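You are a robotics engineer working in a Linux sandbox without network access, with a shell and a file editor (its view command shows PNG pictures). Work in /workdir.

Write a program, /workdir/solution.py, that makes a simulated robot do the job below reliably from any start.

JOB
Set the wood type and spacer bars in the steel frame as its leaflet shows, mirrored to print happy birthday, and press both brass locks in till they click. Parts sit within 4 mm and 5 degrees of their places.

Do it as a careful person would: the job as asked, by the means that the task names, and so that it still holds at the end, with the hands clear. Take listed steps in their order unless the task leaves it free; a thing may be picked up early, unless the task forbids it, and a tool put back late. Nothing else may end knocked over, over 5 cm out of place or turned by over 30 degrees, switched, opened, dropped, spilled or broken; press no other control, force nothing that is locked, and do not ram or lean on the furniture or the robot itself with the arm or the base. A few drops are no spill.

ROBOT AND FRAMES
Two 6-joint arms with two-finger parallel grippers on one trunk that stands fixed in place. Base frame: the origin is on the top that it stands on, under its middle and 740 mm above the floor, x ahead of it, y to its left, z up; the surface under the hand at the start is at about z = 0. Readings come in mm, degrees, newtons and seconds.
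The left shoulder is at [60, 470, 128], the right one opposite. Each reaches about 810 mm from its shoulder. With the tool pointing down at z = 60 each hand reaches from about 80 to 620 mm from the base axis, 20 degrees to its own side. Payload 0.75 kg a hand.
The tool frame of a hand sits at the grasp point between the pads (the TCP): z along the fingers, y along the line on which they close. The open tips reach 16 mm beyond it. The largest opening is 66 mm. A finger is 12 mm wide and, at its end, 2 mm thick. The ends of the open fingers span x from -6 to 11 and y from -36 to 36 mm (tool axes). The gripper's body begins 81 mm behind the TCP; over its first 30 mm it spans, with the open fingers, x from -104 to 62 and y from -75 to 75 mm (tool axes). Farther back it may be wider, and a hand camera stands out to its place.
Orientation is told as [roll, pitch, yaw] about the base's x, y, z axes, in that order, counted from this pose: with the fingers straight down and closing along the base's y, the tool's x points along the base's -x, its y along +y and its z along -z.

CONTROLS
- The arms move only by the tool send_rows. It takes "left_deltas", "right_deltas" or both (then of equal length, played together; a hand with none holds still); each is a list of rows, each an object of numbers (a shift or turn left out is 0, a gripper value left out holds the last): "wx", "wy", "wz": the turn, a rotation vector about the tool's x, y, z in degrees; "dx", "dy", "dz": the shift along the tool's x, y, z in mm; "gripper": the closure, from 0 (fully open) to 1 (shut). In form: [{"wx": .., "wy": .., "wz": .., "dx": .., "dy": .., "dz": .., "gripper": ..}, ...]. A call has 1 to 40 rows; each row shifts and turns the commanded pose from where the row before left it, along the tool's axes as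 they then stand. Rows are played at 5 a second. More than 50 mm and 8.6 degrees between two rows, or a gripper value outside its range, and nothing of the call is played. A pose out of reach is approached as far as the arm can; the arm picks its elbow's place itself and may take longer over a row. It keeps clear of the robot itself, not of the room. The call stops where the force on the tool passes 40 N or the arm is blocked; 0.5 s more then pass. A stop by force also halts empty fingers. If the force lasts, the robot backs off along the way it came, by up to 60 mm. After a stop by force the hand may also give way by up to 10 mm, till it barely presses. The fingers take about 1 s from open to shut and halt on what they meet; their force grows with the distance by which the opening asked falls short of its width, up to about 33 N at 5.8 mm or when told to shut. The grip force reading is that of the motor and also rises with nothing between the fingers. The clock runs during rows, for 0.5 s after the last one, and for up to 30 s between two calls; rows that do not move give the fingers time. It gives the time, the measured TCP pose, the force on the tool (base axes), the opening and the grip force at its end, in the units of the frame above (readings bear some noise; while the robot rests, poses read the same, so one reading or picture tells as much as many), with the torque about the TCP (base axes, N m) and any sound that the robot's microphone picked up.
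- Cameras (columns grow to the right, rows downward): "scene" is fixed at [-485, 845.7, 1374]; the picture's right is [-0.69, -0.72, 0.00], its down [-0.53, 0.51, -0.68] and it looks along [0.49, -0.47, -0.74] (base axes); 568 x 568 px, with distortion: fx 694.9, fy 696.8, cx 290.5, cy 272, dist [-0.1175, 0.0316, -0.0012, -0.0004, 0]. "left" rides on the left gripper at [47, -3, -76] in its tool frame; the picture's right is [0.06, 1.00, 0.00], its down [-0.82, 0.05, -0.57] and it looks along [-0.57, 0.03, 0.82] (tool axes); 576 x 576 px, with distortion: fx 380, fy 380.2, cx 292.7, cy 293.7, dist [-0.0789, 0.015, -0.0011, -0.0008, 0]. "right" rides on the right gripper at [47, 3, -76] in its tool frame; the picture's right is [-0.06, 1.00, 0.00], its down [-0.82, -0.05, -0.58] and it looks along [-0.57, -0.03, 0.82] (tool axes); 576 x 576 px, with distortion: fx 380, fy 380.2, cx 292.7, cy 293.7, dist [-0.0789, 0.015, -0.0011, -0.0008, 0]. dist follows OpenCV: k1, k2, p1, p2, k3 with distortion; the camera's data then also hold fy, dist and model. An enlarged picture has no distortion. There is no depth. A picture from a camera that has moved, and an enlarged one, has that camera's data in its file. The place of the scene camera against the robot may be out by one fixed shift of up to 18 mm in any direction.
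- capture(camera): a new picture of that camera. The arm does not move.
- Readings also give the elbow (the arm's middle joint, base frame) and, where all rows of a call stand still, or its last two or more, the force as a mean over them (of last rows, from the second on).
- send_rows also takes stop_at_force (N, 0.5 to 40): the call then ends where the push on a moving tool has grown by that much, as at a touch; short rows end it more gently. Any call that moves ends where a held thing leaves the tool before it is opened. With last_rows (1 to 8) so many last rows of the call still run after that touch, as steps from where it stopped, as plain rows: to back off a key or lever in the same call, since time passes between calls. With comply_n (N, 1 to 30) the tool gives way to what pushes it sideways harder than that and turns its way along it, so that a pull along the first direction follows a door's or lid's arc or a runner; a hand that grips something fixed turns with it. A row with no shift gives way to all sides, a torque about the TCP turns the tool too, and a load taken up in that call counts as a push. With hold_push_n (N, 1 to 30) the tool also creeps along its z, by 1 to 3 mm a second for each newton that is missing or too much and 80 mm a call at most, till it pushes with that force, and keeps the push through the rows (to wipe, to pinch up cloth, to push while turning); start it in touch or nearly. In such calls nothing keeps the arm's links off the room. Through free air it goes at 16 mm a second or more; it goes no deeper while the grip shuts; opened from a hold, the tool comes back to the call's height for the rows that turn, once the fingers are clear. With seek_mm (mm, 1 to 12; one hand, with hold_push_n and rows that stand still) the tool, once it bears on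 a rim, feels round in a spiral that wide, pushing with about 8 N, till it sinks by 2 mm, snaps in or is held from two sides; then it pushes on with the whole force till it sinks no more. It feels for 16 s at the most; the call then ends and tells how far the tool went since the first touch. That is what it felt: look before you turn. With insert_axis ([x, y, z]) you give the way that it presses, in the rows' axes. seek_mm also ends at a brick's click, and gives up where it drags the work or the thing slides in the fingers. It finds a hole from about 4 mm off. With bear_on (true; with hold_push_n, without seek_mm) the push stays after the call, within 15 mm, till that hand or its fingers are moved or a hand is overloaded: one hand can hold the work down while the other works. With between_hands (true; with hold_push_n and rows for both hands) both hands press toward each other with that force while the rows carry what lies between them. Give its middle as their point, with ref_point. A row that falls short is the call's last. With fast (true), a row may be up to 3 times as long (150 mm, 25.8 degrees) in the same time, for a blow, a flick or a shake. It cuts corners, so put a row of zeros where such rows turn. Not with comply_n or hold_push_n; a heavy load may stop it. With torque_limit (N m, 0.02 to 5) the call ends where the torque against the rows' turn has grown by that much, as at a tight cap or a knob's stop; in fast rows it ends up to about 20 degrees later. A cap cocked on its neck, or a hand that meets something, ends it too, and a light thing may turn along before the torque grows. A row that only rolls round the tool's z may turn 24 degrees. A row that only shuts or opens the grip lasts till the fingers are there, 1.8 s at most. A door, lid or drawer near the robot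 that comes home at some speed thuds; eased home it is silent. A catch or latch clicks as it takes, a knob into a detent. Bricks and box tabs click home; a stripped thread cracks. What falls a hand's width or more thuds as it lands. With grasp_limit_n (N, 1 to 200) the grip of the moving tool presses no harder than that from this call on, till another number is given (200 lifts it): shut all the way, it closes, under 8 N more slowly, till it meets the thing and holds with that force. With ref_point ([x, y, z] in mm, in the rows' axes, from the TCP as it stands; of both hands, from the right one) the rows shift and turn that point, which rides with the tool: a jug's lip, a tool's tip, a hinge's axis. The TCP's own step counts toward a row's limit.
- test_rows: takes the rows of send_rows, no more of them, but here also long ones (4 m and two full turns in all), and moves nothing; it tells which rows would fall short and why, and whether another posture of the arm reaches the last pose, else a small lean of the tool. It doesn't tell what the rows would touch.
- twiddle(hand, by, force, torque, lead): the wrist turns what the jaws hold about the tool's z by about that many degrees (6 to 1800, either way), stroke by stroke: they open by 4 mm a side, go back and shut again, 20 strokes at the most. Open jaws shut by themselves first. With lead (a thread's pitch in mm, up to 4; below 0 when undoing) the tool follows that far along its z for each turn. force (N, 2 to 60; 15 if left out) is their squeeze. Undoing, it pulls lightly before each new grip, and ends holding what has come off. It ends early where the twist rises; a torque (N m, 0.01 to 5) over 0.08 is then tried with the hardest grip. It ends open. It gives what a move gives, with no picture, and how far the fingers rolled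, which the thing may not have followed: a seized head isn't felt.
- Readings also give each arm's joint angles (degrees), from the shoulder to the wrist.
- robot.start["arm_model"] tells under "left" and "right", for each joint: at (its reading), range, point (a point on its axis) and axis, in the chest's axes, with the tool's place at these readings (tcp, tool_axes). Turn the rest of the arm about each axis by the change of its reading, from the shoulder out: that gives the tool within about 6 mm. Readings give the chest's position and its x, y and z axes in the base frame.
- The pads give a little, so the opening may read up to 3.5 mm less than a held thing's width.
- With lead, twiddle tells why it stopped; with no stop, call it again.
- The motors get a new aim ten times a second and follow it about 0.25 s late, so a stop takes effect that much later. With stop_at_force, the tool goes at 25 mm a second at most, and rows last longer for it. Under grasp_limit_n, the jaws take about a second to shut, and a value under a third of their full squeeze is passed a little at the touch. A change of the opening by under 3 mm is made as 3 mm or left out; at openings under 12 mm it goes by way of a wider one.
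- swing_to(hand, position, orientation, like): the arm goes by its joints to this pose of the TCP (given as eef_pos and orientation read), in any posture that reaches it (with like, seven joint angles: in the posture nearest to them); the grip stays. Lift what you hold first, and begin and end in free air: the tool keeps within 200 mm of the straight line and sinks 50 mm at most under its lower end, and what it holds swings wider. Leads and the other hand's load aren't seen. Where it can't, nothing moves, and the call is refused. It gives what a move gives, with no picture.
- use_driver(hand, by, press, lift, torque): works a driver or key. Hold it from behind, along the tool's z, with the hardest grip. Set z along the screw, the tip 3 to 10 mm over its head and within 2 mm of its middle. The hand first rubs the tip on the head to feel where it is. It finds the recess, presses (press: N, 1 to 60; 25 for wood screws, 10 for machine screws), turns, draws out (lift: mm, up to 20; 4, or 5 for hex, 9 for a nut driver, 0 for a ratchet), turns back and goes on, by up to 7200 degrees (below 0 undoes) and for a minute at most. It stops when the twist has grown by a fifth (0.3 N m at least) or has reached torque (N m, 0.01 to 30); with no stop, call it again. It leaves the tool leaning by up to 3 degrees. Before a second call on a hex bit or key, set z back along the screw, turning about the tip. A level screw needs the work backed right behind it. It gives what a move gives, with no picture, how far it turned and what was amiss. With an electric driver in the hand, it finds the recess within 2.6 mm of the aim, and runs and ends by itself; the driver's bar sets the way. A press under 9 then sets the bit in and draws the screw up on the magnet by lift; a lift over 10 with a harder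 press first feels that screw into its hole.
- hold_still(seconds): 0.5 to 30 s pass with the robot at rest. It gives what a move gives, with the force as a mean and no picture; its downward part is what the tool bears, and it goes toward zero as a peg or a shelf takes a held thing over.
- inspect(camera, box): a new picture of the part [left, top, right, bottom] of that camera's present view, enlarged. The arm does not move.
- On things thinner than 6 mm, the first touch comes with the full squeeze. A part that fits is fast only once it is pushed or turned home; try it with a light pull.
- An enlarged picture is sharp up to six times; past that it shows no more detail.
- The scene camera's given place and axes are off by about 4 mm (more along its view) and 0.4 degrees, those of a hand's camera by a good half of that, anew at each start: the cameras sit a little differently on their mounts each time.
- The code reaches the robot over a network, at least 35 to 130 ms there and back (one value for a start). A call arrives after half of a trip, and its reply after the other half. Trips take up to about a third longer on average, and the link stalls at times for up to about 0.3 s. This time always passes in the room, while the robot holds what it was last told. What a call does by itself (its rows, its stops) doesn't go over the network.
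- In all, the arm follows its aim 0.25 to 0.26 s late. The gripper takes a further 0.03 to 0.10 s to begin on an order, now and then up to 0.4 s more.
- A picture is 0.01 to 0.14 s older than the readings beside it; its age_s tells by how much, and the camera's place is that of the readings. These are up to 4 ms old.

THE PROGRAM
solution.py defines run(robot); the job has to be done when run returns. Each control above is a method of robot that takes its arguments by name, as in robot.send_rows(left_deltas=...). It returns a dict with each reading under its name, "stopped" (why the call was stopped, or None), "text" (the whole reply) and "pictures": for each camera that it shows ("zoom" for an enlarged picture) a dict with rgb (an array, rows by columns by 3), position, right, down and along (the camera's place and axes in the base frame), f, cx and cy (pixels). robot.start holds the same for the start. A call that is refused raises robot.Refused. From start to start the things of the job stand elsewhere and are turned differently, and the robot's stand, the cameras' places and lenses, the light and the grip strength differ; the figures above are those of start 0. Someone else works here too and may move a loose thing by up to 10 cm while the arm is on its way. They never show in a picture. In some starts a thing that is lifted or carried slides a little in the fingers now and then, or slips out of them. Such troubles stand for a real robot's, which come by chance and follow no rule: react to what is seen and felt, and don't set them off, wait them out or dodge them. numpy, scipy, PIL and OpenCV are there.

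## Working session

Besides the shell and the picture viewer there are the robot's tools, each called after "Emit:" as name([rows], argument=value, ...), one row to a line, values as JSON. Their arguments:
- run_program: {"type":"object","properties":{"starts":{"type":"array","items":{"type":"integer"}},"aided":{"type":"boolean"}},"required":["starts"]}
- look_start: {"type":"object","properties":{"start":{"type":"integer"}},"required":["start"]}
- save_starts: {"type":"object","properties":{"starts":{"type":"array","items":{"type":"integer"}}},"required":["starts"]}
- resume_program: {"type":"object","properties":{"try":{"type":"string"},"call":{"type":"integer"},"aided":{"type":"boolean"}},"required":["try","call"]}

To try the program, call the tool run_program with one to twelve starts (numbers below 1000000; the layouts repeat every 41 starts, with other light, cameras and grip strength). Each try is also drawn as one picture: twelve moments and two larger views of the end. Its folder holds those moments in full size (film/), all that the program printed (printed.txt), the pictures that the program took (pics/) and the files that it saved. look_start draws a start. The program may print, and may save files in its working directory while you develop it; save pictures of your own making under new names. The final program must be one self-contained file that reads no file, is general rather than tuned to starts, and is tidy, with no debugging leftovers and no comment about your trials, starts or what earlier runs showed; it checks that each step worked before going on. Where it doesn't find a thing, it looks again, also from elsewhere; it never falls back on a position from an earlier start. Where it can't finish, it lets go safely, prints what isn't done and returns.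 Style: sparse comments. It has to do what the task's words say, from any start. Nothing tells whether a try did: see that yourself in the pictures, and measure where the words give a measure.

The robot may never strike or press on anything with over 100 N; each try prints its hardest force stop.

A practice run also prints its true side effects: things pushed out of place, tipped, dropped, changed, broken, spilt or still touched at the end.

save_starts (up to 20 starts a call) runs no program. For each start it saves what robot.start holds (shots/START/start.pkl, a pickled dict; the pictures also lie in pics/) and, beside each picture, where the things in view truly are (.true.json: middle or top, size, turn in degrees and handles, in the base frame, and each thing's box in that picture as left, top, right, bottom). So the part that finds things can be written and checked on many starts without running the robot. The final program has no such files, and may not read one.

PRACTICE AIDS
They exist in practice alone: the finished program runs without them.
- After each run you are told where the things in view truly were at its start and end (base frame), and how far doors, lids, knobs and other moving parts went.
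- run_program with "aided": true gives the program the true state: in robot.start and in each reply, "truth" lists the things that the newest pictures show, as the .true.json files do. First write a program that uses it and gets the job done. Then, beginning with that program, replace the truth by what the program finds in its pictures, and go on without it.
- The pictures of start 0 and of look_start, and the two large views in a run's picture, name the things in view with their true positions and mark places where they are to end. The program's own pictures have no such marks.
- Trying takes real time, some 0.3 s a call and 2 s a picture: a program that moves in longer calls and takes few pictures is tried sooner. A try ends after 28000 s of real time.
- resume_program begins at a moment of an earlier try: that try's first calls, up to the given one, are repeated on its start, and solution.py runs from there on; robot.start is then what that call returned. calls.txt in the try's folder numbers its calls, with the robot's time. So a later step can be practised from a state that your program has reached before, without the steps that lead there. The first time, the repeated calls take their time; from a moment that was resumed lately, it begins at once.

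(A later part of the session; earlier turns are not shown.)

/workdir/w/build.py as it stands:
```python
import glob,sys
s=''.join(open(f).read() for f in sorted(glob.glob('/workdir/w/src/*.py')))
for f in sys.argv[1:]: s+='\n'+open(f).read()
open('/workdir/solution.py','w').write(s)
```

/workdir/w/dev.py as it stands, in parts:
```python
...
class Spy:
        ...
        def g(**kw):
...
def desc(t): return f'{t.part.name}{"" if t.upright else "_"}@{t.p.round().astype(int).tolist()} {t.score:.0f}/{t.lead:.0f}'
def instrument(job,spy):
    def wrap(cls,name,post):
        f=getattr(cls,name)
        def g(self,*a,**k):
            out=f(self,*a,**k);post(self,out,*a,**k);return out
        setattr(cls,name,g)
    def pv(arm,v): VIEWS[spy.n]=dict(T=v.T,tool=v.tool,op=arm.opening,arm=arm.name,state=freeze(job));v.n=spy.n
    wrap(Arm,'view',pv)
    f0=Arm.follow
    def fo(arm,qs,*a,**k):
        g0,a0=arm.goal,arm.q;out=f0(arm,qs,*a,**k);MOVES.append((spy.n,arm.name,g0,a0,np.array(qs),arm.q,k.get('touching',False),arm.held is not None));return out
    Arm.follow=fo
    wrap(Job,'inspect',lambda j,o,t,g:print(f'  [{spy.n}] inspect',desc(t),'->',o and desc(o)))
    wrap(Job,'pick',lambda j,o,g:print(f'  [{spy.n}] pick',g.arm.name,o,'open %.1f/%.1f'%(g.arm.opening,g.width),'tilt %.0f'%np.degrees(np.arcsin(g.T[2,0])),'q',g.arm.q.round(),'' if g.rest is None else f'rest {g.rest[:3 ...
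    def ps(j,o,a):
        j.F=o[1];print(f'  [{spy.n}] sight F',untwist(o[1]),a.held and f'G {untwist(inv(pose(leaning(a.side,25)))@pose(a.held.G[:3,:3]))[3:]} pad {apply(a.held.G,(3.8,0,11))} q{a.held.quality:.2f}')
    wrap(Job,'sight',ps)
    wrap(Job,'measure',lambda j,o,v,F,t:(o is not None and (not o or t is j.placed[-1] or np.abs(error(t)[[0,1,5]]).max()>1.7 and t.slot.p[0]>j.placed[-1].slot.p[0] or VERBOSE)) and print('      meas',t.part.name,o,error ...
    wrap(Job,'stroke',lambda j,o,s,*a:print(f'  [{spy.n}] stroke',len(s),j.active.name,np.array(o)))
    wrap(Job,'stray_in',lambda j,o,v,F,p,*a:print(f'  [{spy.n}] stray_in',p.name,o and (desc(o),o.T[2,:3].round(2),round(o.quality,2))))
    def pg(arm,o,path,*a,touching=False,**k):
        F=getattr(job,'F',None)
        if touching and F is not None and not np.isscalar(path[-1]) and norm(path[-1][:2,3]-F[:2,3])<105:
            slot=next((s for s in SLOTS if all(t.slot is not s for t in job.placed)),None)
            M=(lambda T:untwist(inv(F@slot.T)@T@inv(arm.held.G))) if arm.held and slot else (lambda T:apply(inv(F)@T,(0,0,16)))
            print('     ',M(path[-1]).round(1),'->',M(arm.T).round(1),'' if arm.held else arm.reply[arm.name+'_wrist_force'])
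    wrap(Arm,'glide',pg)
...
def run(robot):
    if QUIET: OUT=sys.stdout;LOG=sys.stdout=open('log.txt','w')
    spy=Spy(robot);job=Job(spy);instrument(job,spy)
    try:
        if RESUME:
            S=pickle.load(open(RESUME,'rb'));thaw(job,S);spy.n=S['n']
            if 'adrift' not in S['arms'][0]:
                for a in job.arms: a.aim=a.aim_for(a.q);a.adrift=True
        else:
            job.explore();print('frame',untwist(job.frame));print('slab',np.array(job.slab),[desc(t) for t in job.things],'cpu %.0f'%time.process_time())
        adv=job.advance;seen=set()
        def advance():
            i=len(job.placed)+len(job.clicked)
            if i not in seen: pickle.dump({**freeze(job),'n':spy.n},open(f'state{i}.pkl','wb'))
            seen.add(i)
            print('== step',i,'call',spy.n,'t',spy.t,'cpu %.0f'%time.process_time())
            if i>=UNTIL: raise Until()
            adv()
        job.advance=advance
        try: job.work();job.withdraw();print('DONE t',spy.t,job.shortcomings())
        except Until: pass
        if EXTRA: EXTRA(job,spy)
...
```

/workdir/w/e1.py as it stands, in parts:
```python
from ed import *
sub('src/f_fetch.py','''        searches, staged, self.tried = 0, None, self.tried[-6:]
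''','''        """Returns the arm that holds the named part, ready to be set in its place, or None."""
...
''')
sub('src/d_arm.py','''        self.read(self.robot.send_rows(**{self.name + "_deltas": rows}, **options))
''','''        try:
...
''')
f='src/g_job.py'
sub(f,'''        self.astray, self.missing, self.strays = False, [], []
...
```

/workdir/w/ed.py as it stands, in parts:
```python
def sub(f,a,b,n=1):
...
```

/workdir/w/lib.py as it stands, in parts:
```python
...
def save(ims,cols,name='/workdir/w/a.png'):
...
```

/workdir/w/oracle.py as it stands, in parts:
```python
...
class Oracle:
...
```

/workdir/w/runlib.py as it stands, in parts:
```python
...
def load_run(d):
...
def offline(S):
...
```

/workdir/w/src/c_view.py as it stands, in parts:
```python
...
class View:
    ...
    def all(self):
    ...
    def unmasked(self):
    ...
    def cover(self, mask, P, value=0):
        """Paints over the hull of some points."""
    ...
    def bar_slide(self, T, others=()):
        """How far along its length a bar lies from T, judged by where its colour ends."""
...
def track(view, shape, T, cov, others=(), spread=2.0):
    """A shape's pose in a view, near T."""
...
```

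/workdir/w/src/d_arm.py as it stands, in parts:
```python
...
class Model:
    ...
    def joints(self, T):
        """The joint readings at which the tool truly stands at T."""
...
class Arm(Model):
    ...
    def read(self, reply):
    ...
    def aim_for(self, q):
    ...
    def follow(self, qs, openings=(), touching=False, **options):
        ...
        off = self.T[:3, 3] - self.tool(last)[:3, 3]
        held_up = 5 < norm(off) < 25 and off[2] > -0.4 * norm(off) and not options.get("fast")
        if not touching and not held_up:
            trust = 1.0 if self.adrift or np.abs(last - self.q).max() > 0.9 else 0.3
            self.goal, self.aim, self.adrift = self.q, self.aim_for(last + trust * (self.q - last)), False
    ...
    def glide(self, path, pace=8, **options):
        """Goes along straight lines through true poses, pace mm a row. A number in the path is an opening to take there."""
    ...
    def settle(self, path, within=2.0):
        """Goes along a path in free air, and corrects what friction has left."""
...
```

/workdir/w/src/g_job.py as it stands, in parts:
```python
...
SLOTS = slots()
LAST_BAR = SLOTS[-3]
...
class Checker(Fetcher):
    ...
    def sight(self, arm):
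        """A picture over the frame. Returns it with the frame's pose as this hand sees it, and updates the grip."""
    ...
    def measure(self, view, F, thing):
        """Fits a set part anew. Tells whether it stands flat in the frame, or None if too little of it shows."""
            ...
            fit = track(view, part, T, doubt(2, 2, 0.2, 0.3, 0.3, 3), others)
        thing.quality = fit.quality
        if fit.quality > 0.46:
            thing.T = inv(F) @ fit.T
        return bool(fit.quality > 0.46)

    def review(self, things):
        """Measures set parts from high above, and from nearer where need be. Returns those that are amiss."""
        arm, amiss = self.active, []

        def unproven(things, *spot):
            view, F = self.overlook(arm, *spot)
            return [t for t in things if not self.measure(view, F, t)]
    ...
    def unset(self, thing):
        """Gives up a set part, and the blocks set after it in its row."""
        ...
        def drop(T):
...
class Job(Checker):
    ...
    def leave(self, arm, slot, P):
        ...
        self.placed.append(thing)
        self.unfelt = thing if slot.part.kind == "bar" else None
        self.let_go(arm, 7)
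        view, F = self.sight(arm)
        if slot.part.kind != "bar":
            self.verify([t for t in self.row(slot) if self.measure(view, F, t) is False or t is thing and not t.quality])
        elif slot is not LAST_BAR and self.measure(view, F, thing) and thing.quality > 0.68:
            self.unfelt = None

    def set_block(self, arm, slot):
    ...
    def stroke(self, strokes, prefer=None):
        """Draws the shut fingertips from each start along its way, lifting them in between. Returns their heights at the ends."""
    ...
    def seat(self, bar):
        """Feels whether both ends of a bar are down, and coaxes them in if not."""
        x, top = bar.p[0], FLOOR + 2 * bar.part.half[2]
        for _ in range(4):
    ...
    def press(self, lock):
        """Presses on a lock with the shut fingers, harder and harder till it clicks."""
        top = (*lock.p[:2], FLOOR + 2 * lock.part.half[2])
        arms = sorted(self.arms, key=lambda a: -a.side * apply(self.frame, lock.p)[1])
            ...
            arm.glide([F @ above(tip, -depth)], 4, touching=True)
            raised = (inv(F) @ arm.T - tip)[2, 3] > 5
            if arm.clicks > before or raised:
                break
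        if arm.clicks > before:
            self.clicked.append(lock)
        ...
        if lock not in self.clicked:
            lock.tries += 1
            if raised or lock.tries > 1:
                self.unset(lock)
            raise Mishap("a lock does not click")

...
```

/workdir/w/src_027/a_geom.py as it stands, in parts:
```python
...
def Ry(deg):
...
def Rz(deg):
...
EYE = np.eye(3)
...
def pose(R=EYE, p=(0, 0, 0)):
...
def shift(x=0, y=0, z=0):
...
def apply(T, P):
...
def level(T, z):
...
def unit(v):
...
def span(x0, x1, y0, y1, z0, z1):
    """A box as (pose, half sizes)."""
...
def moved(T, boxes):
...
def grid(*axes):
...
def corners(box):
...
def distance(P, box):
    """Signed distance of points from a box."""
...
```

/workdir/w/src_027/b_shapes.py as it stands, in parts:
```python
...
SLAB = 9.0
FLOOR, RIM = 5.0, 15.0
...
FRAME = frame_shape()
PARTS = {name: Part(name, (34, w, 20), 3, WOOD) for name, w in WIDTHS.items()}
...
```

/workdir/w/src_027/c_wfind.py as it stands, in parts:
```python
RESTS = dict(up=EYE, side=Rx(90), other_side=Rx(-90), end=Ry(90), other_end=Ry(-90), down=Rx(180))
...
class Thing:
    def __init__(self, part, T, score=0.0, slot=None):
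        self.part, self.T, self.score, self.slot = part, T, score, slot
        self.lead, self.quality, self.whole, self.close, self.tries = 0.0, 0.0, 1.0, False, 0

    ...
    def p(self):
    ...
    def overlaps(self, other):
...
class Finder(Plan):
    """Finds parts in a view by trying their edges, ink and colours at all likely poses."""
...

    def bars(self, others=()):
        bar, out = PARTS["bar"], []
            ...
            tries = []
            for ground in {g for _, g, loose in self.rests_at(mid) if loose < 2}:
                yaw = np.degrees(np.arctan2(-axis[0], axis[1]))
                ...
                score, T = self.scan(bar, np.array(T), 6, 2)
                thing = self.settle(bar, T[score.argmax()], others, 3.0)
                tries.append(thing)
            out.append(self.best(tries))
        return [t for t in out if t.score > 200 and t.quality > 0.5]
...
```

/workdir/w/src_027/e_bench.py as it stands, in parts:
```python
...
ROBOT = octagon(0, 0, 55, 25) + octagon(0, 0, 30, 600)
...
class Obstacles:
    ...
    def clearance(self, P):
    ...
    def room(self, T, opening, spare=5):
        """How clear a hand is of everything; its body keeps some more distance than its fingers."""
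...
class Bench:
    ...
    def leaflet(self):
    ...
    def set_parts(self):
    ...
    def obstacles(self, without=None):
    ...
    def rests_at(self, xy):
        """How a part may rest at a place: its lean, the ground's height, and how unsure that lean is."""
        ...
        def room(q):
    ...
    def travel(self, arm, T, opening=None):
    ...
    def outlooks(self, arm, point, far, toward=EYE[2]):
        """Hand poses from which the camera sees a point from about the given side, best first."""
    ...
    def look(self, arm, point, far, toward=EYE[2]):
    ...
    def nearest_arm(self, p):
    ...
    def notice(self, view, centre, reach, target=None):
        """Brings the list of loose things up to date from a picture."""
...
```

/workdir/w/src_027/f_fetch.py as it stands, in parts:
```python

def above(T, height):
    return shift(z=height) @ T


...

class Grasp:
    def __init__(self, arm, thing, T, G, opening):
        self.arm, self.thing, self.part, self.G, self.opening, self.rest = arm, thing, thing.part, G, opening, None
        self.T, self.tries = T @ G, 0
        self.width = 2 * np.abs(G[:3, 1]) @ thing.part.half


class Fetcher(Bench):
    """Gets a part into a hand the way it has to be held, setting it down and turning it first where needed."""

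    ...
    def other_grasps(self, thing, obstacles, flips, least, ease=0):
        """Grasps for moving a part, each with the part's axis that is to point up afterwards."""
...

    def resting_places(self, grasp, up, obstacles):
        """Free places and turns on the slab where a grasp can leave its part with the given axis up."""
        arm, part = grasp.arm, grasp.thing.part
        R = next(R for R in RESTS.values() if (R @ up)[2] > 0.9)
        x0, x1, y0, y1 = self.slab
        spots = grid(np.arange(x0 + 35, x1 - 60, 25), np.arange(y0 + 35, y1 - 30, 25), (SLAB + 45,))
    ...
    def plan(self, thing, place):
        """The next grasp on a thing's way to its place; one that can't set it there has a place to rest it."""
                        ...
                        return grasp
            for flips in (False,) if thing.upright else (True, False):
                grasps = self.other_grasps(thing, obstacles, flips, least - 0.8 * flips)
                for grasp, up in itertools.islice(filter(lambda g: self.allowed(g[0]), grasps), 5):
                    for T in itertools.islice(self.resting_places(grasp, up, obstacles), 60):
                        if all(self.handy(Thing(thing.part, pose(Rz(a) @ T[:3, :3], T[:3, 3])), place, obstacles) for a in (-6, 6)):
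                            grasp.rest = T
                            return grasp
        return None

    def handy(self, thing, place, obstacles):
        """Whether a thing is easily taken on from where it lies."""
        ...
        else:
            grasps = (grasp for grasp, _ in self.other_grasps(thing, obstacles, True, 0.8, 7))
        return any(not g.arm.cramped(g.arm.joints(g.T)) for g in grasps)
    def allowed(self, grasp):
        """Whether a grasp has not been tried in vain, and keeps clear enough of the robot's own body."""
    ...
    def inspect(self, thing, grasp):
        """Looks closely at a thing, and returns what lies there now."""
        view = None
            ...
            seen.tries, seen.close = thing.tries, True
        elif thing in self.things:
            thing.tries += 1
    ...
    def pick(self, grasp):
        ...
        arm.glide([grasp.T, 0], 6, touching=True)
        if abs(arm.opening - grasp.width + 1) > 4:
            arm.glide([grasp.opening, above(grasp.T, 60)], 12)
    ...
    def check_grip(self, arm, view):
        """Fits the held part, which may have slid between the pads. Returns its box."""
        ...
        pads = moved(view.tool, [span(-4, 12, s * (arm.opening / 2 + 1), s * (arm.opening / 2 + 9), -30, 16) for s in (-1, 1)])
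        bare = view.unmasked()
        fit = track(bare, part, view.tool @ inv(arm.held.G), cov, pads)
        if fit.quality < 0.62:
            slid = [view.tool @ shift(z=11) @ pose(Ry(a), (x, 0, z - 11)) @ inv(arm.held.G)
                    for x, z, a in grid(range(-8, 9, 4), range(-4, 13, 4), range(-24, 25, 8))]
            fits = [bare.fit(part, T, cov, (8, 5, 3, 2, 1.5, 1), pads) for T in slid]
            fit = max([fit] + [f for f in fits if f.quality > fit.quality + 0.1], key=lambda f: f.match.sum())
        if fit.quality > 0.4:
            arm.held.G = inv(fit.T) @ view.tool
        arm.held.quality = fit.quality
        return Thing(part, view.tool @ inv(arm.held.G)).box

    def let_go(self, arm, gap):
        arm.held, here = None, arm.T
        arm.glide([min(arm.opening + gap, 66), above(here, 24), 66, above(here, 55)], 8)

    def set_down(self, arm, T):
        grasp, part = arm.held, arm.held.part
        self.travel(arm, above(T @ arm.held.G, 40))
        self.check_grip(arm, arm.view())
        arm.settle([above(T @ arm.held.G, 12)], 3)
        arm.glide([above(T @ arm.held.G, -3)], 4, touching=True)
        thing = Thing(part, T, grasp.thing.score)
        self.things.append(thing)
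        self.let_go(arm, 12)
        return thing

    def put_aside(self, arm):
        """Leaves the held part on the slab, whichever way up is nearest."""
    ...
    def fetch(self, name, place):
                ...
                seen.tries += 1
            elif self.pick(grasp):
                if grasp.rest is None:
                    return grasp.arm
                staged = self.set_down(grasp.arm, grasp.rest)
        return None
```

```bash
cd /workdir/w; cp -r src src_028; python3 - <<'E'
exec(open('ed.py').read())
# finder
sub('src/c_wfind.py','for ground in {g for _, g, loose in self.rests_at(mid) if loose < 2}:','for ground in {ground for _, ground, _ in self.rests_at(mid)}:')
sub('src/c_wfind.py','''                thing = self.settle(bar, T[score.argmax()], others, 3.0)
                tries.append(thing)
''','''                tries.append(self.settle(bar, T[score.argmax()], (), 3.0))
''')
sub('src/c_wfind.py','def bars(self, others=()):','def bars(self):')
sub('src/c_wfind.py','self.lead, self.quality, self.whole, self.close, self.tries = 0.0, 0.0, 1.0, False, 0','self.lead, self.quality, self.whole, self.close, self.tries, self.slide = 0.0, 0.0, 1.0, False, 0, 0.0')
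# arm
sub('src/d_arm.py','held_up = 5 < norm(off) < 25','held_up = 11 < norm(off) < 25')
sub('src/d_arm.py','np.abs(last - self.q).max() > 0.9','np.abs(last - self.q).max() > 1.7')
# fetch
f='src/f_fetch.py'
sub(f,'''class Grasp:''','''def released(part, T):
    """How a part comes to lie on the slab when it is let go at T."""
    return level(T, SLAB + part.half[2]) if T[2, 2] > 0.75 else T


class Grasp:''')
sub(f,'''        self.T, self.tries = T @ G, 0
        self.width = 2 * np.abs(G[:3, 1]) @ thing.part.half
''','''        self.T, self.tries = T @ G, 0

    @property
    def width(self):
        return 2 * self.part.half[np.abs(self.G[:3, 1]).argmax()]
''')
sub(f,'''    def resting_places(self, grasp, up, obstacles):''','''    def righting_grasps(self, thing, obstacles, least, ease=0):
        """Grasps for turning a lying part face up. A bar on its narrow side is only tipped till it falls over."""
        if thing.part.kind != "bar":
            return self.other_grasps(thing, obstacles, True, least, ease)
        return ((grasp, unit(0.78 * up + EYE[2])) for grasp, up in self.other_grasps(thing, obstacles, False, least, ease)
                if abs(grasp.G[1, 2]) < 0.1 and apply(grasp.G, (0, 0, 16)) @ up > 0)

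    def resting_places(self, grasp, up, obstacles):''')
sub(f,'''        arm, part = grasp.arm, grasp.thing.part
        R = next(R for R in RESTS.values() if (R @ up)[2] > 0.9)
''','''        arm, part, R = grasp.arm, grasp.part, Rotation.align_vectors(EYE[2], up)[0].as_matrix()
''')
sub(f,'''            for flips in (False,) if thing.upright else (True, False):
                grasps = self.other_grasps(thing, obstacles, flips, least - 0.8 * flips)
                for grasp, up in itertools.islice(filter(lambda g: self.allowed(g[0]), grasps), 5):
                    for T in itertools.islice(self.resting_places(grasp, up, obstacles), 60):
                        if all(self.handy(Thing(thing.part, pose(Rz(a) @ T[:3, :3], T[:3, 3])), place, obstacles) for a in (-6, 6)):
                            grasp.rest = T
                            return grasp
''','''            righting = () if thing.upright else self.righting_grasps(thing, obstacles, least - 0.8)
            for grasps in (righting, self.other_grasps(thing, obstacles, False, least)):
                for grasp, up in itertools.islice(filter(lambda g: self.allowed(g[0]), grasps), 5):
                    for T in itertools.islice(self.resting_places(grasp, up, obstacles), 60):
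                        turned = (released(thing.part, pose(Rz(a) @ T[:3, :3], T[:3, 3])) for a in (-6, 6))
                        if all(self.handy(Thing(thing.part, M), place, obstacles) for M in turned):
                            grasp.rest = T
                            return grasp
''')
sub(f,'self.other_grasps(thing, obstacles, True, 0.8, 7))','self.righting_grasps(thing, obstacles, 0.8, 7))')
between(f,'''        """Looks closely at a thing, and returns''','        elif thing in self.things:','''        """Looks closely at a thing, at a bar so that both its ends show, and returns what lies there now."""
        bar = thing.part.kind == "bar"
        if not bar and thing.upright and grasp and grasp.T[2, 2] < -0.7 and grasp.T[2, 0] > -0.1 and not thing.tries:
            self.travel(grasp.arm, above(grasp.T, 60), 66)
            view = grasp.arm.view()
        else:
            arm, far = grasp.arm if grasp else self.nearest_arm(thing.p), 230 if bar else 160
            toward = EYE[2] + 0.35 * thing.tries * Rz(130 * thing.tries)[:, 0]
            if not (thing.upright or bar):
                face = thing.T[:3, 2]
                sides = [toward + 0.75 * s * face for s in (1, -1)]
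                toward = min(sides, key=lambda d: next(self.outlooks(arm, thing.p, far, d), (99,))[0] - 4 * d @ face)
            view = self.look(arm, thing.p, far, toward)
        if view is None:
            thing.tries += 1
            return None
        found = self.notice(view, thing.p, 150 if bar else 100, thing)
        seen = next((t for t in found if t.overlaps(thing)), None)
        if seen:
            seen.tries, seen.close = thing.tries, True
            if seen.part.kind == "bar":
                seen.lead *= seen.whole > 0.9
                seen.T = seen.T @ pose(Ry(90 * (bar and abs(thing.T[2, 0]) > 0.7)))
''')
between(f,'''        bare = view.unmasked()
        fit = track(''','''        arm.held.quality = fit.quality''','''        bare = view.unmasked()

        def worth(fit):
            between = distance(apply(inv(fit.T) @ view.tool, grid((3.8,), (0,), (0, 8, 16))), part.bulk).min() < 0.5
            return fit.quality * between

        fit = track(bare, part, view.tool @ inv(arm.held.G), cov, pads)
        if part.kind == "bar":
            fit = track(bare, part, fit.T @ shift(y=bare.bar_slide(fit.T)), cov, pads)
        if worth(fit) < 0.62:
            slid = [view.tool @ shift(z=11) @ pose(Ry(a), (x, 0, z - 11)) @ inv(arm.held.G)
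                    for x, z, a in grid(range(-8, 9, 4), range(-4, 13, 4), range(-24, 25, 8))]
            fits = [bare.fit(part, T, cov, (8, 5, 3, 2, 1.5, 1), pads) for T in slid]
            fit = max([fit] + [f for f in fits if worth(f) > worth(fit) + 0.1], key=lambda f: (worth(f) > 0, f.match.sum()))
        if worth(fit) > 0.4:
            arm.held.G = inv(fit.T) @ view.tool
''')
sub(f,'''    def let_go(self, arm, gap):
        arm.held, here = None, arm.T
        arm.glide([min(arm.opening + gap, 66), above(here, 24), 66, above(here, 55)], 8)
''','''    def let_go(self, arm, gap, way=EYE[2]):
        arm.held, clear = None, shift(*24 * way) @ arm.T
        arm.glide([min(arm.opening + gap, 66), clear, above(clear, 31), 66], 8)
''')
sub(f,'''        grasp, part = arm.held, arm.held.part
        self.travel(arm, above(T @ arm.held.G, 40))
        self.check_grip(arm, arm.view())
        arm.settle([above(T @ arm.held.G, 12)], 3)
        arm.glide([above(T @ arm.held.G, -3)], 4, touching=True)
        thing = Thing(part, T, grasp.thing.score)
        self.things.append(thing)
        self.let_go(arm, 12)
        return thing
''','''        grasp = arm.held
        self.travel(arm, above(T @ grasp.G, 40))
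        self.check_grip(arm, arm.view())
        arm.settle([above(T @ grasp.G, 12)], 3)
        arm.glide([above(T @ grasp.G, -3)], 4, touching=True)
        thing = Thing(grasp.part, released(grasp.part, T), grasp.thing.score)
        self.things.append(thing)
        tipped = abs(arm.T[2, 1]) > 0.5
        self.let_go(arm, *(7, -arm.T[:3, 2]) if tipped else (12,))
        return thing
''')
sub(f,'''            elif self.pick(grasp):
                if grasp.rest is None:
                    return grasp.arm
                staged = self.set_down(grasp.arm, grasp.rest)
''','''            elif self.pick(grasp):
                if name == "bar" and abs(grasp.arm.opening + PADS - grasp.width) > 1:
                    # Only the grip tells a bar's narrow side from its broad one.
                    grasp.G = pose(Ry(90)) @ grasp.G
                    staged = self.put_aside(grasp.arm)
                elif grasp.rest is not None:
                    staged = self.set_down(grasp.arm, grasp.rest)
                else:
                    return grasp.arm
''')
sub(f,'if abs(arm.opening - grasp.width + 1) > 4:','if abs(arm.opening + PADS - grasp.width) > 4:')
sub(f,'''

def above(T, height):''','''

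PADS = 1.1  # by how much the opening reads less than a held part's width


def above(T, height):''')
# job
f='src/g_job.py'
sub(f,'''        thing.quality = fit.quality
        if fit.quality > 0.46:
            thing.T = inv(F) @ fit.T
        return bool(fit.quality > 0.46)
''','''        thing.quality = fit.quality
        if fit.quality > 0.46:
            thing.T = inv(F) @ fit.T
        if part.kind == "bar":
            thing.slide = view.bar_slide(F @ shift(y=-thing.p[1]) @ thing.T, others) or thing.slide
        return bool(fit.quality > 0.46 and abs(thing.slide) < 4.5)
''')
sub(f,'''        elif slot is not LAST_BAR and self.measure(view, F, thing) and thing.quality > 0.68:
            self.unfelt = None
''','')
sub(f,'''        self.unfelt = thing if slot.part.kind == "bar" else None
        self.let_go(arm, 7)
        view, F = self.sight(arm)
        if slot.part.kind != "bar":
''','''        self.unfelt = thing if slot.part.kind == "bar" else None
        self.let_go(arm, 7)
        if not self.unfelt:
            view, F = self.sight(arm)
''')
between(f,'''        x, top = bar.p[0], FLOOR + 2''','''        self.unfelt = None
        self.unset(bar)''','''        top = FLOOR + 2 * bar.part.half[2]
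        for _ in range(4):
            amiss = self.review([bar])
            x, s, jut = bar.p[0], np.sign(bar.slide), abs(bar.slide)
            if jut < 10:
                sides = self.active.side, -self.active.side
                heights = np.array(self.stroke([((x + 4, 60 * s, top + 24), (0, 0, -28)) for s in sides])) - top
                if heights.max() > 16 or heights.min() < -3.5 and amiss:
                    break
                if heights.max() < 4.5 and (np.ptp(heights) < 3.5 or not amiss):
                    self.unfelt, bar.slide = None, 0.0
                    return
                s = sides[heights.argmax()]
                if bar.slot is LAST_BAR:
                    self.stroke([((x - 22, y * s, RIM + 3.5), (19, 0, 0)) for y in (72, -72)])
            self.stroke([((x + 4, (93 + jut) * s, top + 4), (0, -(16 + jut) * s, 0))], self.arms[int(s < 0)])
            bar.slide = 0.0
''')
sub(f,'top = (*lock.p[:2], FLOOR + 2 * lock.part.half[2])','top = (lock.p[0] - 1.2, lock.p[1], FLOOR + 2 * lock.part.half[2])')
sub(f,'''            raised = (inv(F) @ arm.T - tip)[2, 3] > 5
            if arm.clicks > before or raised:
                break
''','''            height = (inv(F) @ arm.T - tip)[2, 3]
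            if arm.clicks > before or abs(height) > 5.5:
                break
''')
sub(f,'''            lock.tries += 1
            if raised or lock.tries > 1:
                self.unset(lock)
''','''            lock.tries += 1
            if height > 5.5 or lock.tries > 2 or self.review([lock]):
                self.unset(lock)
''')
E
grep -n "RESTS\|\.width" src/*.py | cut -c1-140; grep -h -A1 "heard snap" ../runs/02[78]*/log.txt | grep -v "SOUND\|--" | awk '{print $(NF-3)}' | tr -d ']' | sort -n | tr '\n' ' '
```

```text
src/c_wfind.py:3:RESTS = dict(up=EYE, side=Rx(90), other_side=Rx(-90), end=Ry(90), other_end=Ry(-90), down=Rx(180))
src/c_wfind.py:147:                T = np.vstack([shift(*xy, ground + part.drop(RESTS[rest])) @ pose(lean)
src/c_wfind.py:148:                               @ YAWS[:15 if part.twofold and rest in ("up", "down") or part.kind == "lock" else 30] @ po
src/c_wfind.py:203:            T = [pose(lean @ Rz(a) @ rest) for lean in leans for a in range(0, 360, 15) for rest in RESTS.values()]
src/d_arm.py:180:        if self.held and self.opening < self.held.width - 6:
src/f_fetch.py:138:                    if clutter.clearance(apply(T, part.rim[0])) > 15 and self.opening_for(arm, T @ grasp.G, grasp.width, 
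src/f_fetch.py:235:        if abs(arm.opening + PADS - grasp.width) > 4:
src/f_fetch.py:315:                if name == "bar" and abs(grasp.arm.opening + PADS - grasp.width) > 1:
     23.9 24.3 24.7 24.7 24.7 25.2 25.2 25.4 25.4 25.6 25.7 25.8 25.9 25.9 26.1 26.1 26.2 26.2 26.3 26.6 26.6 26.7 26.8 26.8 26.9 27.2 27.2 27.2 27.2 27.3 27.3 27.3 27.4 27.4 27.4 27.4 27.4 27.6 27.7 27.8 27.9 
```

```bash
cd /workdir/w; python3 - <<'E'
exec(open('ed.py').read())
f='src/g_job.py'
sub(f,'thing.slide = view.bar_slide(F @ shift(y=-thing.p[1]) @ thing.T, others) or thing.slide','thing.slide = max(thing.slide, view.bar_slide(F @ shift(y=-thing.p[1]) @ thing.T, others), key=abs)')
sub(f,'''        arm, amiss = self.active, []
''','''        arm, amiss = self.active, []
        for thing in things:
            thing.slide = 0.0
''')
sub(f,'self.unfelt, bar.slide = None, 0.0','self.unfelt = None')
sub(f,'''            bar.slide = 0.0
        self.unfelt''','''        self.unfelt''')
sub('src/f_fetch.py','if name == "bar" and abs(grasp.arm.opening + PADS - grasp.width) > 1:','if name == "bar" and (grasp.arm.opening + PADS < 16) != (grasp.width < 16):')
sub('dev.py','''            if 'adrift' not in S['arms'][0]:
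                for a in job.arms: a.aim=a.aim_for(a.q);a.adrift=True
''','''            if 'INJECT' in globals(): INJECT(job,spy)
''')
sub('dev.py',"'q%.2f'%t.quality))","'q%.2f'%t.quality,'slide %.1f'%t.slide if t.part.kind=='bar' else ''))")
sub('dev.py',"o and desc(o)))","o and desc(o)+' whole %.2f'%o.whole))")
E
cat > t_tip.py <<'E'
exec(open('runlib.py').read());exec(open('oracle.py').read())
rng=np.random.default_rng(1)
for k in range(14):
    job=offline(f'../runs/028_start{(26,21,20)[k%3]}/state{(17,0,8)[k%3]}.pkl')
    for a in job.arms: a.robot=Oracle(a)
    job.use=lambda arm:None
    part=PARTS['bar'];bars=[t for t in job.things if t.part is part];job.things.remove(bars[0])
    while 1:
        R=Rz(rng.uniform(0,360))@Ry(90)
        t=Thing(part,pose(R,(rng.uniform(job.slab[0]+30,job.slab[1]-20),rng.uniform(job.slab[2]+30,job.slab[3]-30),9+part.drop(R))),600)
        if Obstacles([o.box for o in job.things]+moved(job.frame,FRAME.solids)+ROBOT+job.leaflet()).clearance(apply(t.T,part.rim[0]))>12: job.things.append(t);break
    t0=time.time();out=[]
    for i in range(4):
        g=job.plan(t,job.frame@SLOTS[len(job.placed)].T)
        if g is None: out.append('NONE');break
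        if g.rest is None: out.append('direct');break
        H=g.rest@g.G;out.append((g.arm.name,g.rest[:3,3].round(),round(g.rest[2,2],2),'pad',apply(g.G,(3.8,0,11)).round(1),g.arm.joints(H).round(),round(job.obstacles(t).room(H,22),1)))
        job.things.remove(t);t=Thing(part,released(part,g.rest),600);job.things.append(t)
    print(k,'%.1fs'%(time.time()-t0),out)
E
python3 t_tip.py
```

```text
0 0.4s [('right', array([ 281., -187.,   20.]), np.float64(0.79), 'pad', array([-5.5, 25. ,  0. ]), array([ 25.,  27., 108.,  44.,  85., -58.]), np.float64(1.6)), 'direct']
1 0.3s [('left', array([278., 159.,  20.]), np.float64(0.79), 'pad', array([-5.5,  0. ,  0. ]), array([ 29.,  20., 123.,  61.,  62., 137.]), np.float64(1.6)), 'direct']
2 0.3s [('right', array([ 280., -165.,   20.]), np.float64(0.79), 'pad', array([-5.5,  0. ,  0. ]), array([ 37.,  41.,  81.,  32., 103., -59.]), np.float64(1.6)), 'direct']
3 0.3s [('left', array([281., 188.,  20.]), np.float64(0.79), 'pad', array([-5.5,  0. ,  0. ]), array([ 28.,  29., 105.,  43.,  82., 124.]), np.float64(1.6)), 'direct']
4 0.5s [('right', array([ 228., -366.,   20.]), np.float64(0.79), 'pad', array([-5.5,  0. ,  0. ]), array([  52.,   19.,  123.,  -16.,   87., -105.]), np.float64(1.6)), 'direct']
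5 0.3s [('right', array([ 280., -165.,   20.]), np.float64(0.79), 'pad', array([-5.5,  0. ,  0. ]), array([ 37.,  41.,  81.,  32., 103., -59.]), np.float64(1.6)), 'direct']
6 0.3s [('right', array([ 281., -187.,   20.]), np.float64(0.79), 'pad', array([-5.5,  0. ,  0. ]), array([ 24.,  25., 113.,  53.,  77., -53.]), np.float64(1.6)), 'direct']
7 0.3s [('left', array([278., 159.,  20.]), np.float64(0.79), 'pad', array([-5.5,  0. ,  0. ]), array([ 29.,  20., 123.,  61.,  62., 137.]), np.float64(1.6)), 'direct']
8 0.3s [('right', array([ 280., -165.,   20.]), np.float64(0.79), 'pad', array([-5.5,  0. ,  0. ]), array([ 37.,  41.,  81.,  32., 103., -59.]), np.float64(1.6)), 'direct']
9 0.4s [('right', array([ 281., -187.,   20.]), np.float64(0.79), 'pad', array([-5.5,  0. ,  0. ]), array([ 24.,  25., 113.,  53.,  77., -53.]), np.float64(1.6)), 'direct']
10 0.5s [('right', array([ 228., -366.,   20.]), np.float64(0.79), 'pad', array([-5.5,  0. ,  0. ]), array([ 44.,  21., 119., -11.,  90.,  78.]), np.float64(1.6)), 'direct']
11 0.4s [('left', array([280., 235.,  20.]), np.float64(0.79), 'pad', array([-5.5,  0. ,  0. ]), array([ 19.,  21., 119.,  45.,  75., 127.]), np.float64(1.6)), 'direct']
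12 0.3s [('right', array([ 281., -187.,   20.]), np.float64(0.79), 'pad', array([-5.5,  0. ,  0. ]), array([ 23.,  24., 115.,  53.,  76., 126.]), np.float64(1.6)), 'direct']
13 0.5s [('right', array([ 228., -366.,   20.]), np.float64(0.79), 'pad', array([-5.5,  0. ,  0. ]), array([ 44.,  21., 119., -11.,  90.,  78.]), np.float64(1.6)), 'direct']
```

```bash
cd /workdir/w; cat > cfg.py <<'E'
RESUME='/workdir/runs/028_start26/state8.pkl';UNTIL=99;EXTRA=None;QUIET=True
E
python3 build.py dev.py cfg.py
```

```text
(no output)
```

Emit:
resume_program(try="028_start26", call=202)

```text
start 26: the program ran to its end; ended at 1928 s after 508 calls; force stops 0; side effects: none; picture: runs/029_start26/film.png
truly, at the start (base frame, mm): steel type frame middle [325.0, 0.0, 17.0], turned -90.0 degrees; flower block middle [411.0, 153.0, 21.0], turned 99.0 degrees; letter h block middle [238.0, -380.0, 21.0], turned -164.0 degrees; letter a block middle [193.0, 362.0, 21.0], turned 99.0 degrees; letter p block middle [338.0, -338.0, 21.0], turned 99.0 degrees; letter p block middle [119.0, 202.0, 12.0], turned -150.0 degrees; letter y block middle [161.0, -254.0, 10.0], turned -151.0 degrees; flower block middle [383.0, 212.0, 21.0], turned -126.0 degrees; letter b block middle [288.0, -393.0, 21.0], turned -176.0 degrees; letter i block middle [510.0, -42.0, 21.0], turned -20.0 degrees; letter r block middle [352.0, -142.0, 21.0], turned -131.0 degrees; letter t block middle [150.0, -109.0, 12.0], turned -71.0 degrees; letter h block middle [321.0, -216.0, 21.0], turned -78.0 degrees; letter d block middle [227.0, 277.0, 21.0], turned -121.0 degrees; letter a block middle [288.0, -293.0, 21.0], turned -102.0 degrees; letter y block middle [475.0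, 144.0, 21.0], turned 154.0 degrees
truly, at the end (base frame, mm): steel type frame middle [325.0, -1.0, 17.0], turned -90.0 degrees; flower block middle [358.0, -69.0, 25.0], turned -90.0 degrees; letter h block middle [289.0, 2.0, 25.0], turned 92.0 degrees; letter a block middle [358.0, -20.0, 25.0], turned -90.0 degrees; letter p block middle [355.0, 1.0, 25.0], turned -90.0 degrees; letter p block middle [355.0, 22.0, 25.0], turned -89.0 degrees; letter y block middle [300.0, 71.0, 25.0], turned -90.0 degrees; flower block middle [357.0, 67.0, 25.0], turned -89.0 degrees; letter b block middle [306.0, -72.0, 25.0], turned -89.0 degrees; letter i block middle [305.0, -55.0, 25.0], turned -89.0 degrees; letter r block middle [305.0, -39.0, 25.0], turned -89.0 degrees; letter t block middle [302.0, -18.0, 25.0], turned -87.0 degrees; letter h block middle [358.0, -43.0, 25.0], turned 90.0 degrees; letter d block middle [289.0, 26.0, 25.0], turned -91.0 degrees; letter a block middle [301.0, 49.0, 25.0], turned -90.0 degrees; letter y block middle [357.0, 42.0, 25.0], turned -89.0 degrees
  STOP 353 stopped in row 7 (right hand): the held thing left the tool; the commanded pose is now the measured one
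Trying again: the A slipped out of the hand
Trying again: the stray bar was not caught
Trying again: the stray bar was not caught
Trying again: the stray bar was not caught
Trying again: the stray bar was not caught
Trying again: the stray bar was not caught
Trying again: the stray bar was not caught
== step 17 call 702 t 1895.7 cpu 327
<run_path>.Failure: the stray bar was not caught
```

```bash
cd /workdir/w; grep -n "bar\|Trying\|== step\|stroke\|stray" ../runs/029_start26/log.txt | head -70 | cut -c1-170; awk '/== step 17 /,0' ../runs/029_start26/log.txt | head -70 | cut -c1-170
```

```text
1:== step 8 call 202 t 477.1 cpu 2
2:  [204] inspect bar@[492, 317, 18] 536/214 -> bar@[491, 315, 18] 477/191 whole 1.00
8:== step 9 call 215 t 514.1 cpu 7
10:      meas bar True [-19.9   0.    0. ] q0.90 slide -0.5
14:  [225] stroke 2 left [18.4 18.6]
15:== step 9 call 225 t 539.5 cpu 8
18:  [230] stroke 1 left [6.1]
20:      meas bar True [-0.2 -0.5  0.1] q0.88 slide -0.5
29:== step 10 call 250 t 599.9 cpu 14
38:== step 11 call 266 t 642.3 cpu 18
49:== step 12 call 291 t 711.8 cpu 26
58:== step 13 call 311 t 749.4 cpu 31
67:== step 14 call 328 t 784.2 cpu 35
76:== step 15 call 344 t 820.9 cpu 40
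80:Trying again: the A slipped out of the hand
81:== step 15 call 355 t 845.5 cpu 44
84:  [357] stray_in A None
87:  [360] stray_in A None
90:== step 15 call 362 t 859.2 cpu 46
99:== step 16 call 377 t 892.7 cpu 49
112:== step 17 call 420 t 996.4 cpu 63
122:  [439] stroke 8 right [17.5 16.4 17.7 16.  16.3 16.2 15.7 15.3]
125:  [443] inspect bar@[551, -335, 10] 463/185 -> lock_@[552, -277, 23] 52/21 whole 1.00
127:  [479] inspect bar@[551, -335, 7] 378/151 -> lock_@[552, -294, 24] 47/0 whole 1.00
130:  [496] inspect bar@[277, 412, 8] 358/143 -> None
131:  [531] inspect bar@[552, -334, 8] 360/144 -> None
133:  [544] inspect bar@[277, 410, 13] 226/90 -> None
135:  [546] stray_in bar ('bar@[337, -7, 30] 561/0', array([-0., -0.,  1.]), np.float64(0.83))
136:== step 17 call 546 t 1315.6 cpu 166
138:  [548] stray_in bar ('bar@[338, 19, 37] 273/0', array([-0. ,  0.1,  1. ]), np.float64(0.71))
140:Trying again: the stray bar was not caught
141:== step 17 call 552 t 1344.9 cpu 176
143:      meas bar True [ 3.9 -0.8 -0. ] q0.47 slide -0.5
144:  [554] stray_in bar ('bar@[337, -5, 33] 548/0', array([-0., -0.,  1.]), np.float64(0.79))
145:== step 17 call 554 t 1349.4 cpu 179
147:  [557] stray_in bar ('bar@[338, -22, 37] 228/0', array([-0.,  0.,  1.]), np.float64(0.64))
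149:Trying again: the stray bar was not caught
150:== step 17 call 561 t 1379.1 cpu 186
152:      meas bar True [ 4.4 -0.8 -0.1] q0.62 slide -0.5
153:  [563] stray_in bar ('bar@[338, -6, 30] 507/0', array([-0.,  0.,  1.]), np.float64(0.81))
154:== step 17 call 563 t 1383.6 cpu 189
156:  [565] stray_in bar ('bar@[337, 4, 27] 418/0', array([-0.,  0.,  1.]), np.float64(0.9))
157:Trying again: the stray bar was not caught
158:== step 17 call 565 t 1402.8 cpu 208
160:      meas bar True [ 4.4 -0.8 -0.1] q0.64 slide -0.5
161:  [567] stray_in bar ('bar@[338, -6, 30] 515/0', array([-0.,  0.,  1.]), np.float64(0.8))
162:== step 17 call 567 t 1415.1 cpu 211
164:  [569] stray_in bar ('bar@[338, -10, 28] 403/0', array([-0. ,  0.1,  1. ]), np.float64(0.89))
166:Trying again: the stray bar was not caught
167:== step 17 call 575 t 1450.9 cpu 224
169:      meas bar True [ 1.8 -0.8 -1.1] q0.46 slide -1.5
170:      meas bar False [-0.5 -1.  -0. ] q0.42 slide -1.0
171:  [577] stray_in bar ('bar@[335, -4, 42] 363/0', array([-0., -0.,  1.]), np.float64(0.53))
172:== step 17 call 577 t 1455.6 cpu 228
174:  [579] stray_in bar ('bar@[336, -16, 42] 287/0', array([0.1, 0. , 1. ]), np.float64(0.57))
176:Trying again: the stray bar was not caught
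177:== step 17 call 582 t 1476.0 cpu 230
179:      meas bar False [ 1.8 -0.8 -1.1] q0.44 slide -1.5
180:      meas bar False [-0.5 -1.  -0. ] q0.40 slide -1.0
181:  [584] stray_in bar ('bar@[334, 11, 43] 345/0', array([-0., -0.,  1.]), np.float64(0.58))
182:== step 17 call 584 t 1480.7 cpu 234
184:  [587] stray_in bar ('bar@[335, 19, 42] 350/0', array([-0.,  0.,  1.]), np.float64(0.73))
186:Trying again: the stray bar was not caught
187:== step 17 call 591 t 1506.1 cpu 236
189:      meas bar False [-0.5 -1.  -0. ] q0.39 slide -1.0
190:  [593] stray_in bar ('bar@[334, 10, 43] 391/0', array([-0., -0.,  1.]), np.float64(0.57))
191:== step 17 call 593 t 1510.6 cpu 240
193:  [595] stray_in bar ('bar@[334, 19, 42] 345/0', array([-0.,  0.,  1.]), np.float64(0.71))
195:Trying again: the stray bar was not caught
196:== step 17 call 598 t 1531.7 cpu 242
== step 17 call 420 t 996.4 cpu 63
  [422] sight F [331.3   2.4   8.9   0.1   0.1   0.6] None
      [-30.7  71.5  19.6] -> [-38.4  75.1  20.5] [-1.6, 0.9, -0.7]
      [-30.7  48.9  19.6] -> [-38.6  51.4  19.4] [-2.1, -0.9, 0.1]
      [-30.7  25.2  19.6] -> [-38.7  28.6  20.7] [-3.2, 0.0, -0.3]
      [-30.7   3.   19.6] -> [-38.8   6.6  19. ] [-2.8, 0.7, 0.4]
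      [-30.7 -16.2  19.6] -> [-38.8 -12.3  19.2] [-3.1, -1.0, 0.0]
      [-30.7 -35.9  19.6] -> [-38.8 -32.8  19.2] [-3.0, -0.6, 0.1]
      [-30.7 -52.4  19.6] -> [-38.7 -48.9  18.7] [-3.1, 0.0, 0.2]
      [-30.7 -67.9  19.6] -> [-38.8 -64.2  18.3] [-3.7, 0.6, -0.9]
  [439] stroke 8 right [17.5 16.4 17.7 16.  16.3 16.2 15.7 15.3]
  [441] sight F [330.7   2.1   9.    0.1   0.2   0.6] None
      meas Y True [-0.5  1.9  0.2] q0.78 
  [443] inspect bar@[551, -335, 10] 463/185 -> lock_@[552, -277, 23] 52/21 whole 1.00
  [446] inspect lock_@[469, 51, 15] 217/0 -> lock_@[469, 50, 15] 264/38 whole 1.00
  [479] inspect bar@[551, -335, 7] 378/151 -> lock_@[552, -294, 24] 47/0 whole 1.00
  [484] inspect flower_@[431, 65, 23] 47/11 -> None
  [489] inspect lock_@[203, 338, 16] 73/25 -> None
  [496] inspect bar@[277, 412, 8] 358/143 -> None
  [531] inspect bar@[552, -334, 8] 360/144 -> None
  [538] inspect T@[200, 354, 17] 43/3 -> None
  [544] inspect bar@[277, 410, 13] 226/90 -> None
  [546] sight F [330.5   2.6   9.1   0.1   0.2   0.5] None
  [546] stray_in bar ('bar@[337, -7, 30] 561/0', array([-0., -0.,  1.]), np.float64(0.83))
== step 17 call 546 t 1315.6 cpu 166
  [548] sight F [331.1   3.    8.9   0.2   0.1   0.6] None
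  [548] stray_in bar ('bar@[338, 19, 37] 273/0', array([-0. ,  0.1,  1. ]), np.float64(0.71))
  [552] pick left False open 32.9/17.0 tilt 7 q [ 57.  33.  63.  -2.  89. -36.] 
Trying again: the stray bar was not caught
== step 17 call 552 t 1344.9 cpu 176
  [554] sight F [330.3   2.7   9.    0.1   0.2   0.5] None
      meas bar True [ 3.9 -0.8 -0. ] q0.47 slide -0.5
  [554] stray_in bar ('bar@[337, -5, 33] 548/0', array([-0., -0.,  1.]), np.float64(0.79))
== step 17 call 554 t 1349.4 cpu 179
  [557] sight F [330.4   2.    8.4  -0.   -0.1   0.6] None
  [557] stray_in bar ('bar@[338, -22, 37] 228/0', array([-0.,  0.,  1.]), np.float64(0.64))
  [561] pick right False open 32.9/17.0 tilt -0 q [ 56.  38.  55.   4.  90. -37.] 
Trying again: the stray bar was not caught
== step 17 call 561 t 1379.1 cpu 186
  [563] sight F [330.8   2.1   8.9   0.1   0.2   0.6] None
      meas bar True [ 4.4 -0.8 -0.1] q0.62 slide -0.5
  [563] stray_in bar ('bar@[338, -6, 30] 507/0', array([-0.,  0.,  1.]), np.float64(0.81))
== step 17 call 563 t 1383.6 cpu 189
  [565] sight F [330.5   2.1   8.8   0.1   0.1   0.6] None
  [565] stray_in bar ('bar@[337, 4, 27] 418/0', array([-0.,  0.,  1.]), np.float64(0.9))
Trying again: the stray bar was not caught
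== step 17 call 565 t 1402.8 cpu 208
  [567] sight F [330.8   2.1   9.    0.1   0.2   0.5] None
      meas bar True [ 4.4 -0.8 -0.1] q0.64 slide -0.5
  [567] stray_in bar ('bar@[338, -6, 30] 515/0', array([-0.,  0.,  1.]), np.float64(0.8))
== step 17 call 567 t 1415.1 cpu 211
  [569] sight F [330.6   2.    8.9   0.    0.1   0.6] None
  [569] stray_in bar ('bar@[338, -10, 28] 403/0', array([-0. ,  0.1,  1. ]), np.float64(0.89))
  [575] pick right False open 32.9/17.0 tilt -33 q [ 52.  25.  83.  31.  51. -56.] 
Trying again: the stray bar was not caught
== step 17 call 575 t 1450.9 cpu 224
  [577] sight F [331.3   2.7   8.9   0.1   0.1   0.5] None
      meas bar True [ 1.8 -0.8 -1.1] q0.46 slide -1.5
      meas bar False [-0.5 -1.  -0. ] q0.42 slide -1.0
  [577] stray_in bar ('bar@[335, -4, 42] 363/0', array([-0., -0.,  1.]), np.float64(0.53))
== step 17 call 577 t 1455.6 cpu 228
  [579] sight F [330.7   2.5   9.1   0.1   0.1   0.5] None
  [579] stray_in bar ('bar@[336, -16, 42] 287/0', array([0.1, 0. , 1. ]), np.float64(0.57))
  [582] pick right False open 23.9/17.0 tilt -1 q [ 58.  36.  59.   0.  85. -38.] 
Trying again: the stray bar was not caught
== step 17 call 582 t 1476.0 cpu 230
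  [584] sight F [330.5   2.4   8.7   0.1   0.2   0.6] None
      meas bar False [ 1.8 -0.8 -1.1] q0.44 slide -1.5
      meas bar False [-0.5 -1.  -0. ] q0.40 slide -1.0
  [584] stray_in bar ('bar@[334, 11, 43] 345/0', array([-0., -0.,  1.]), np.float64(0.58))
```

```bash
cd /workdir/w; cat > t_o.py <<'E'
exec(open('runlib.py').read())
V,_=load_run('../runs/029_start26');ims=[]
for n,p in((443,(551,-335)),(479,(551,-335)),(496,(277,412)),(531,(551,-335))):
    v=V[n];job=offline(v.state)
    for box in [*ROBOT, *job.leaflet(), *moved(job.frame, [span(-82, 82, -98, 98, 0, RIM)]), *job.set_parts()]: v.cover(v.free, corners(box))
    f=Finder(v,np.array(p,float),150,job.rests_at)
    ims.append(cv2.resize(v.rgb*(v.free[...,None]*.6+.4),(400,400)).astype(np.uint8));ims.append(cv2.resize(np.dstack([f.orange*255]*3),(400,400)).astype(np.uint8))
    print(n,[desc(t)+' q%.2f'%t.quality for t in f.bars()])
save(ims,4)
E
python3 t_o.py
```

```text
443 []
479 []
496 []
531 []
```

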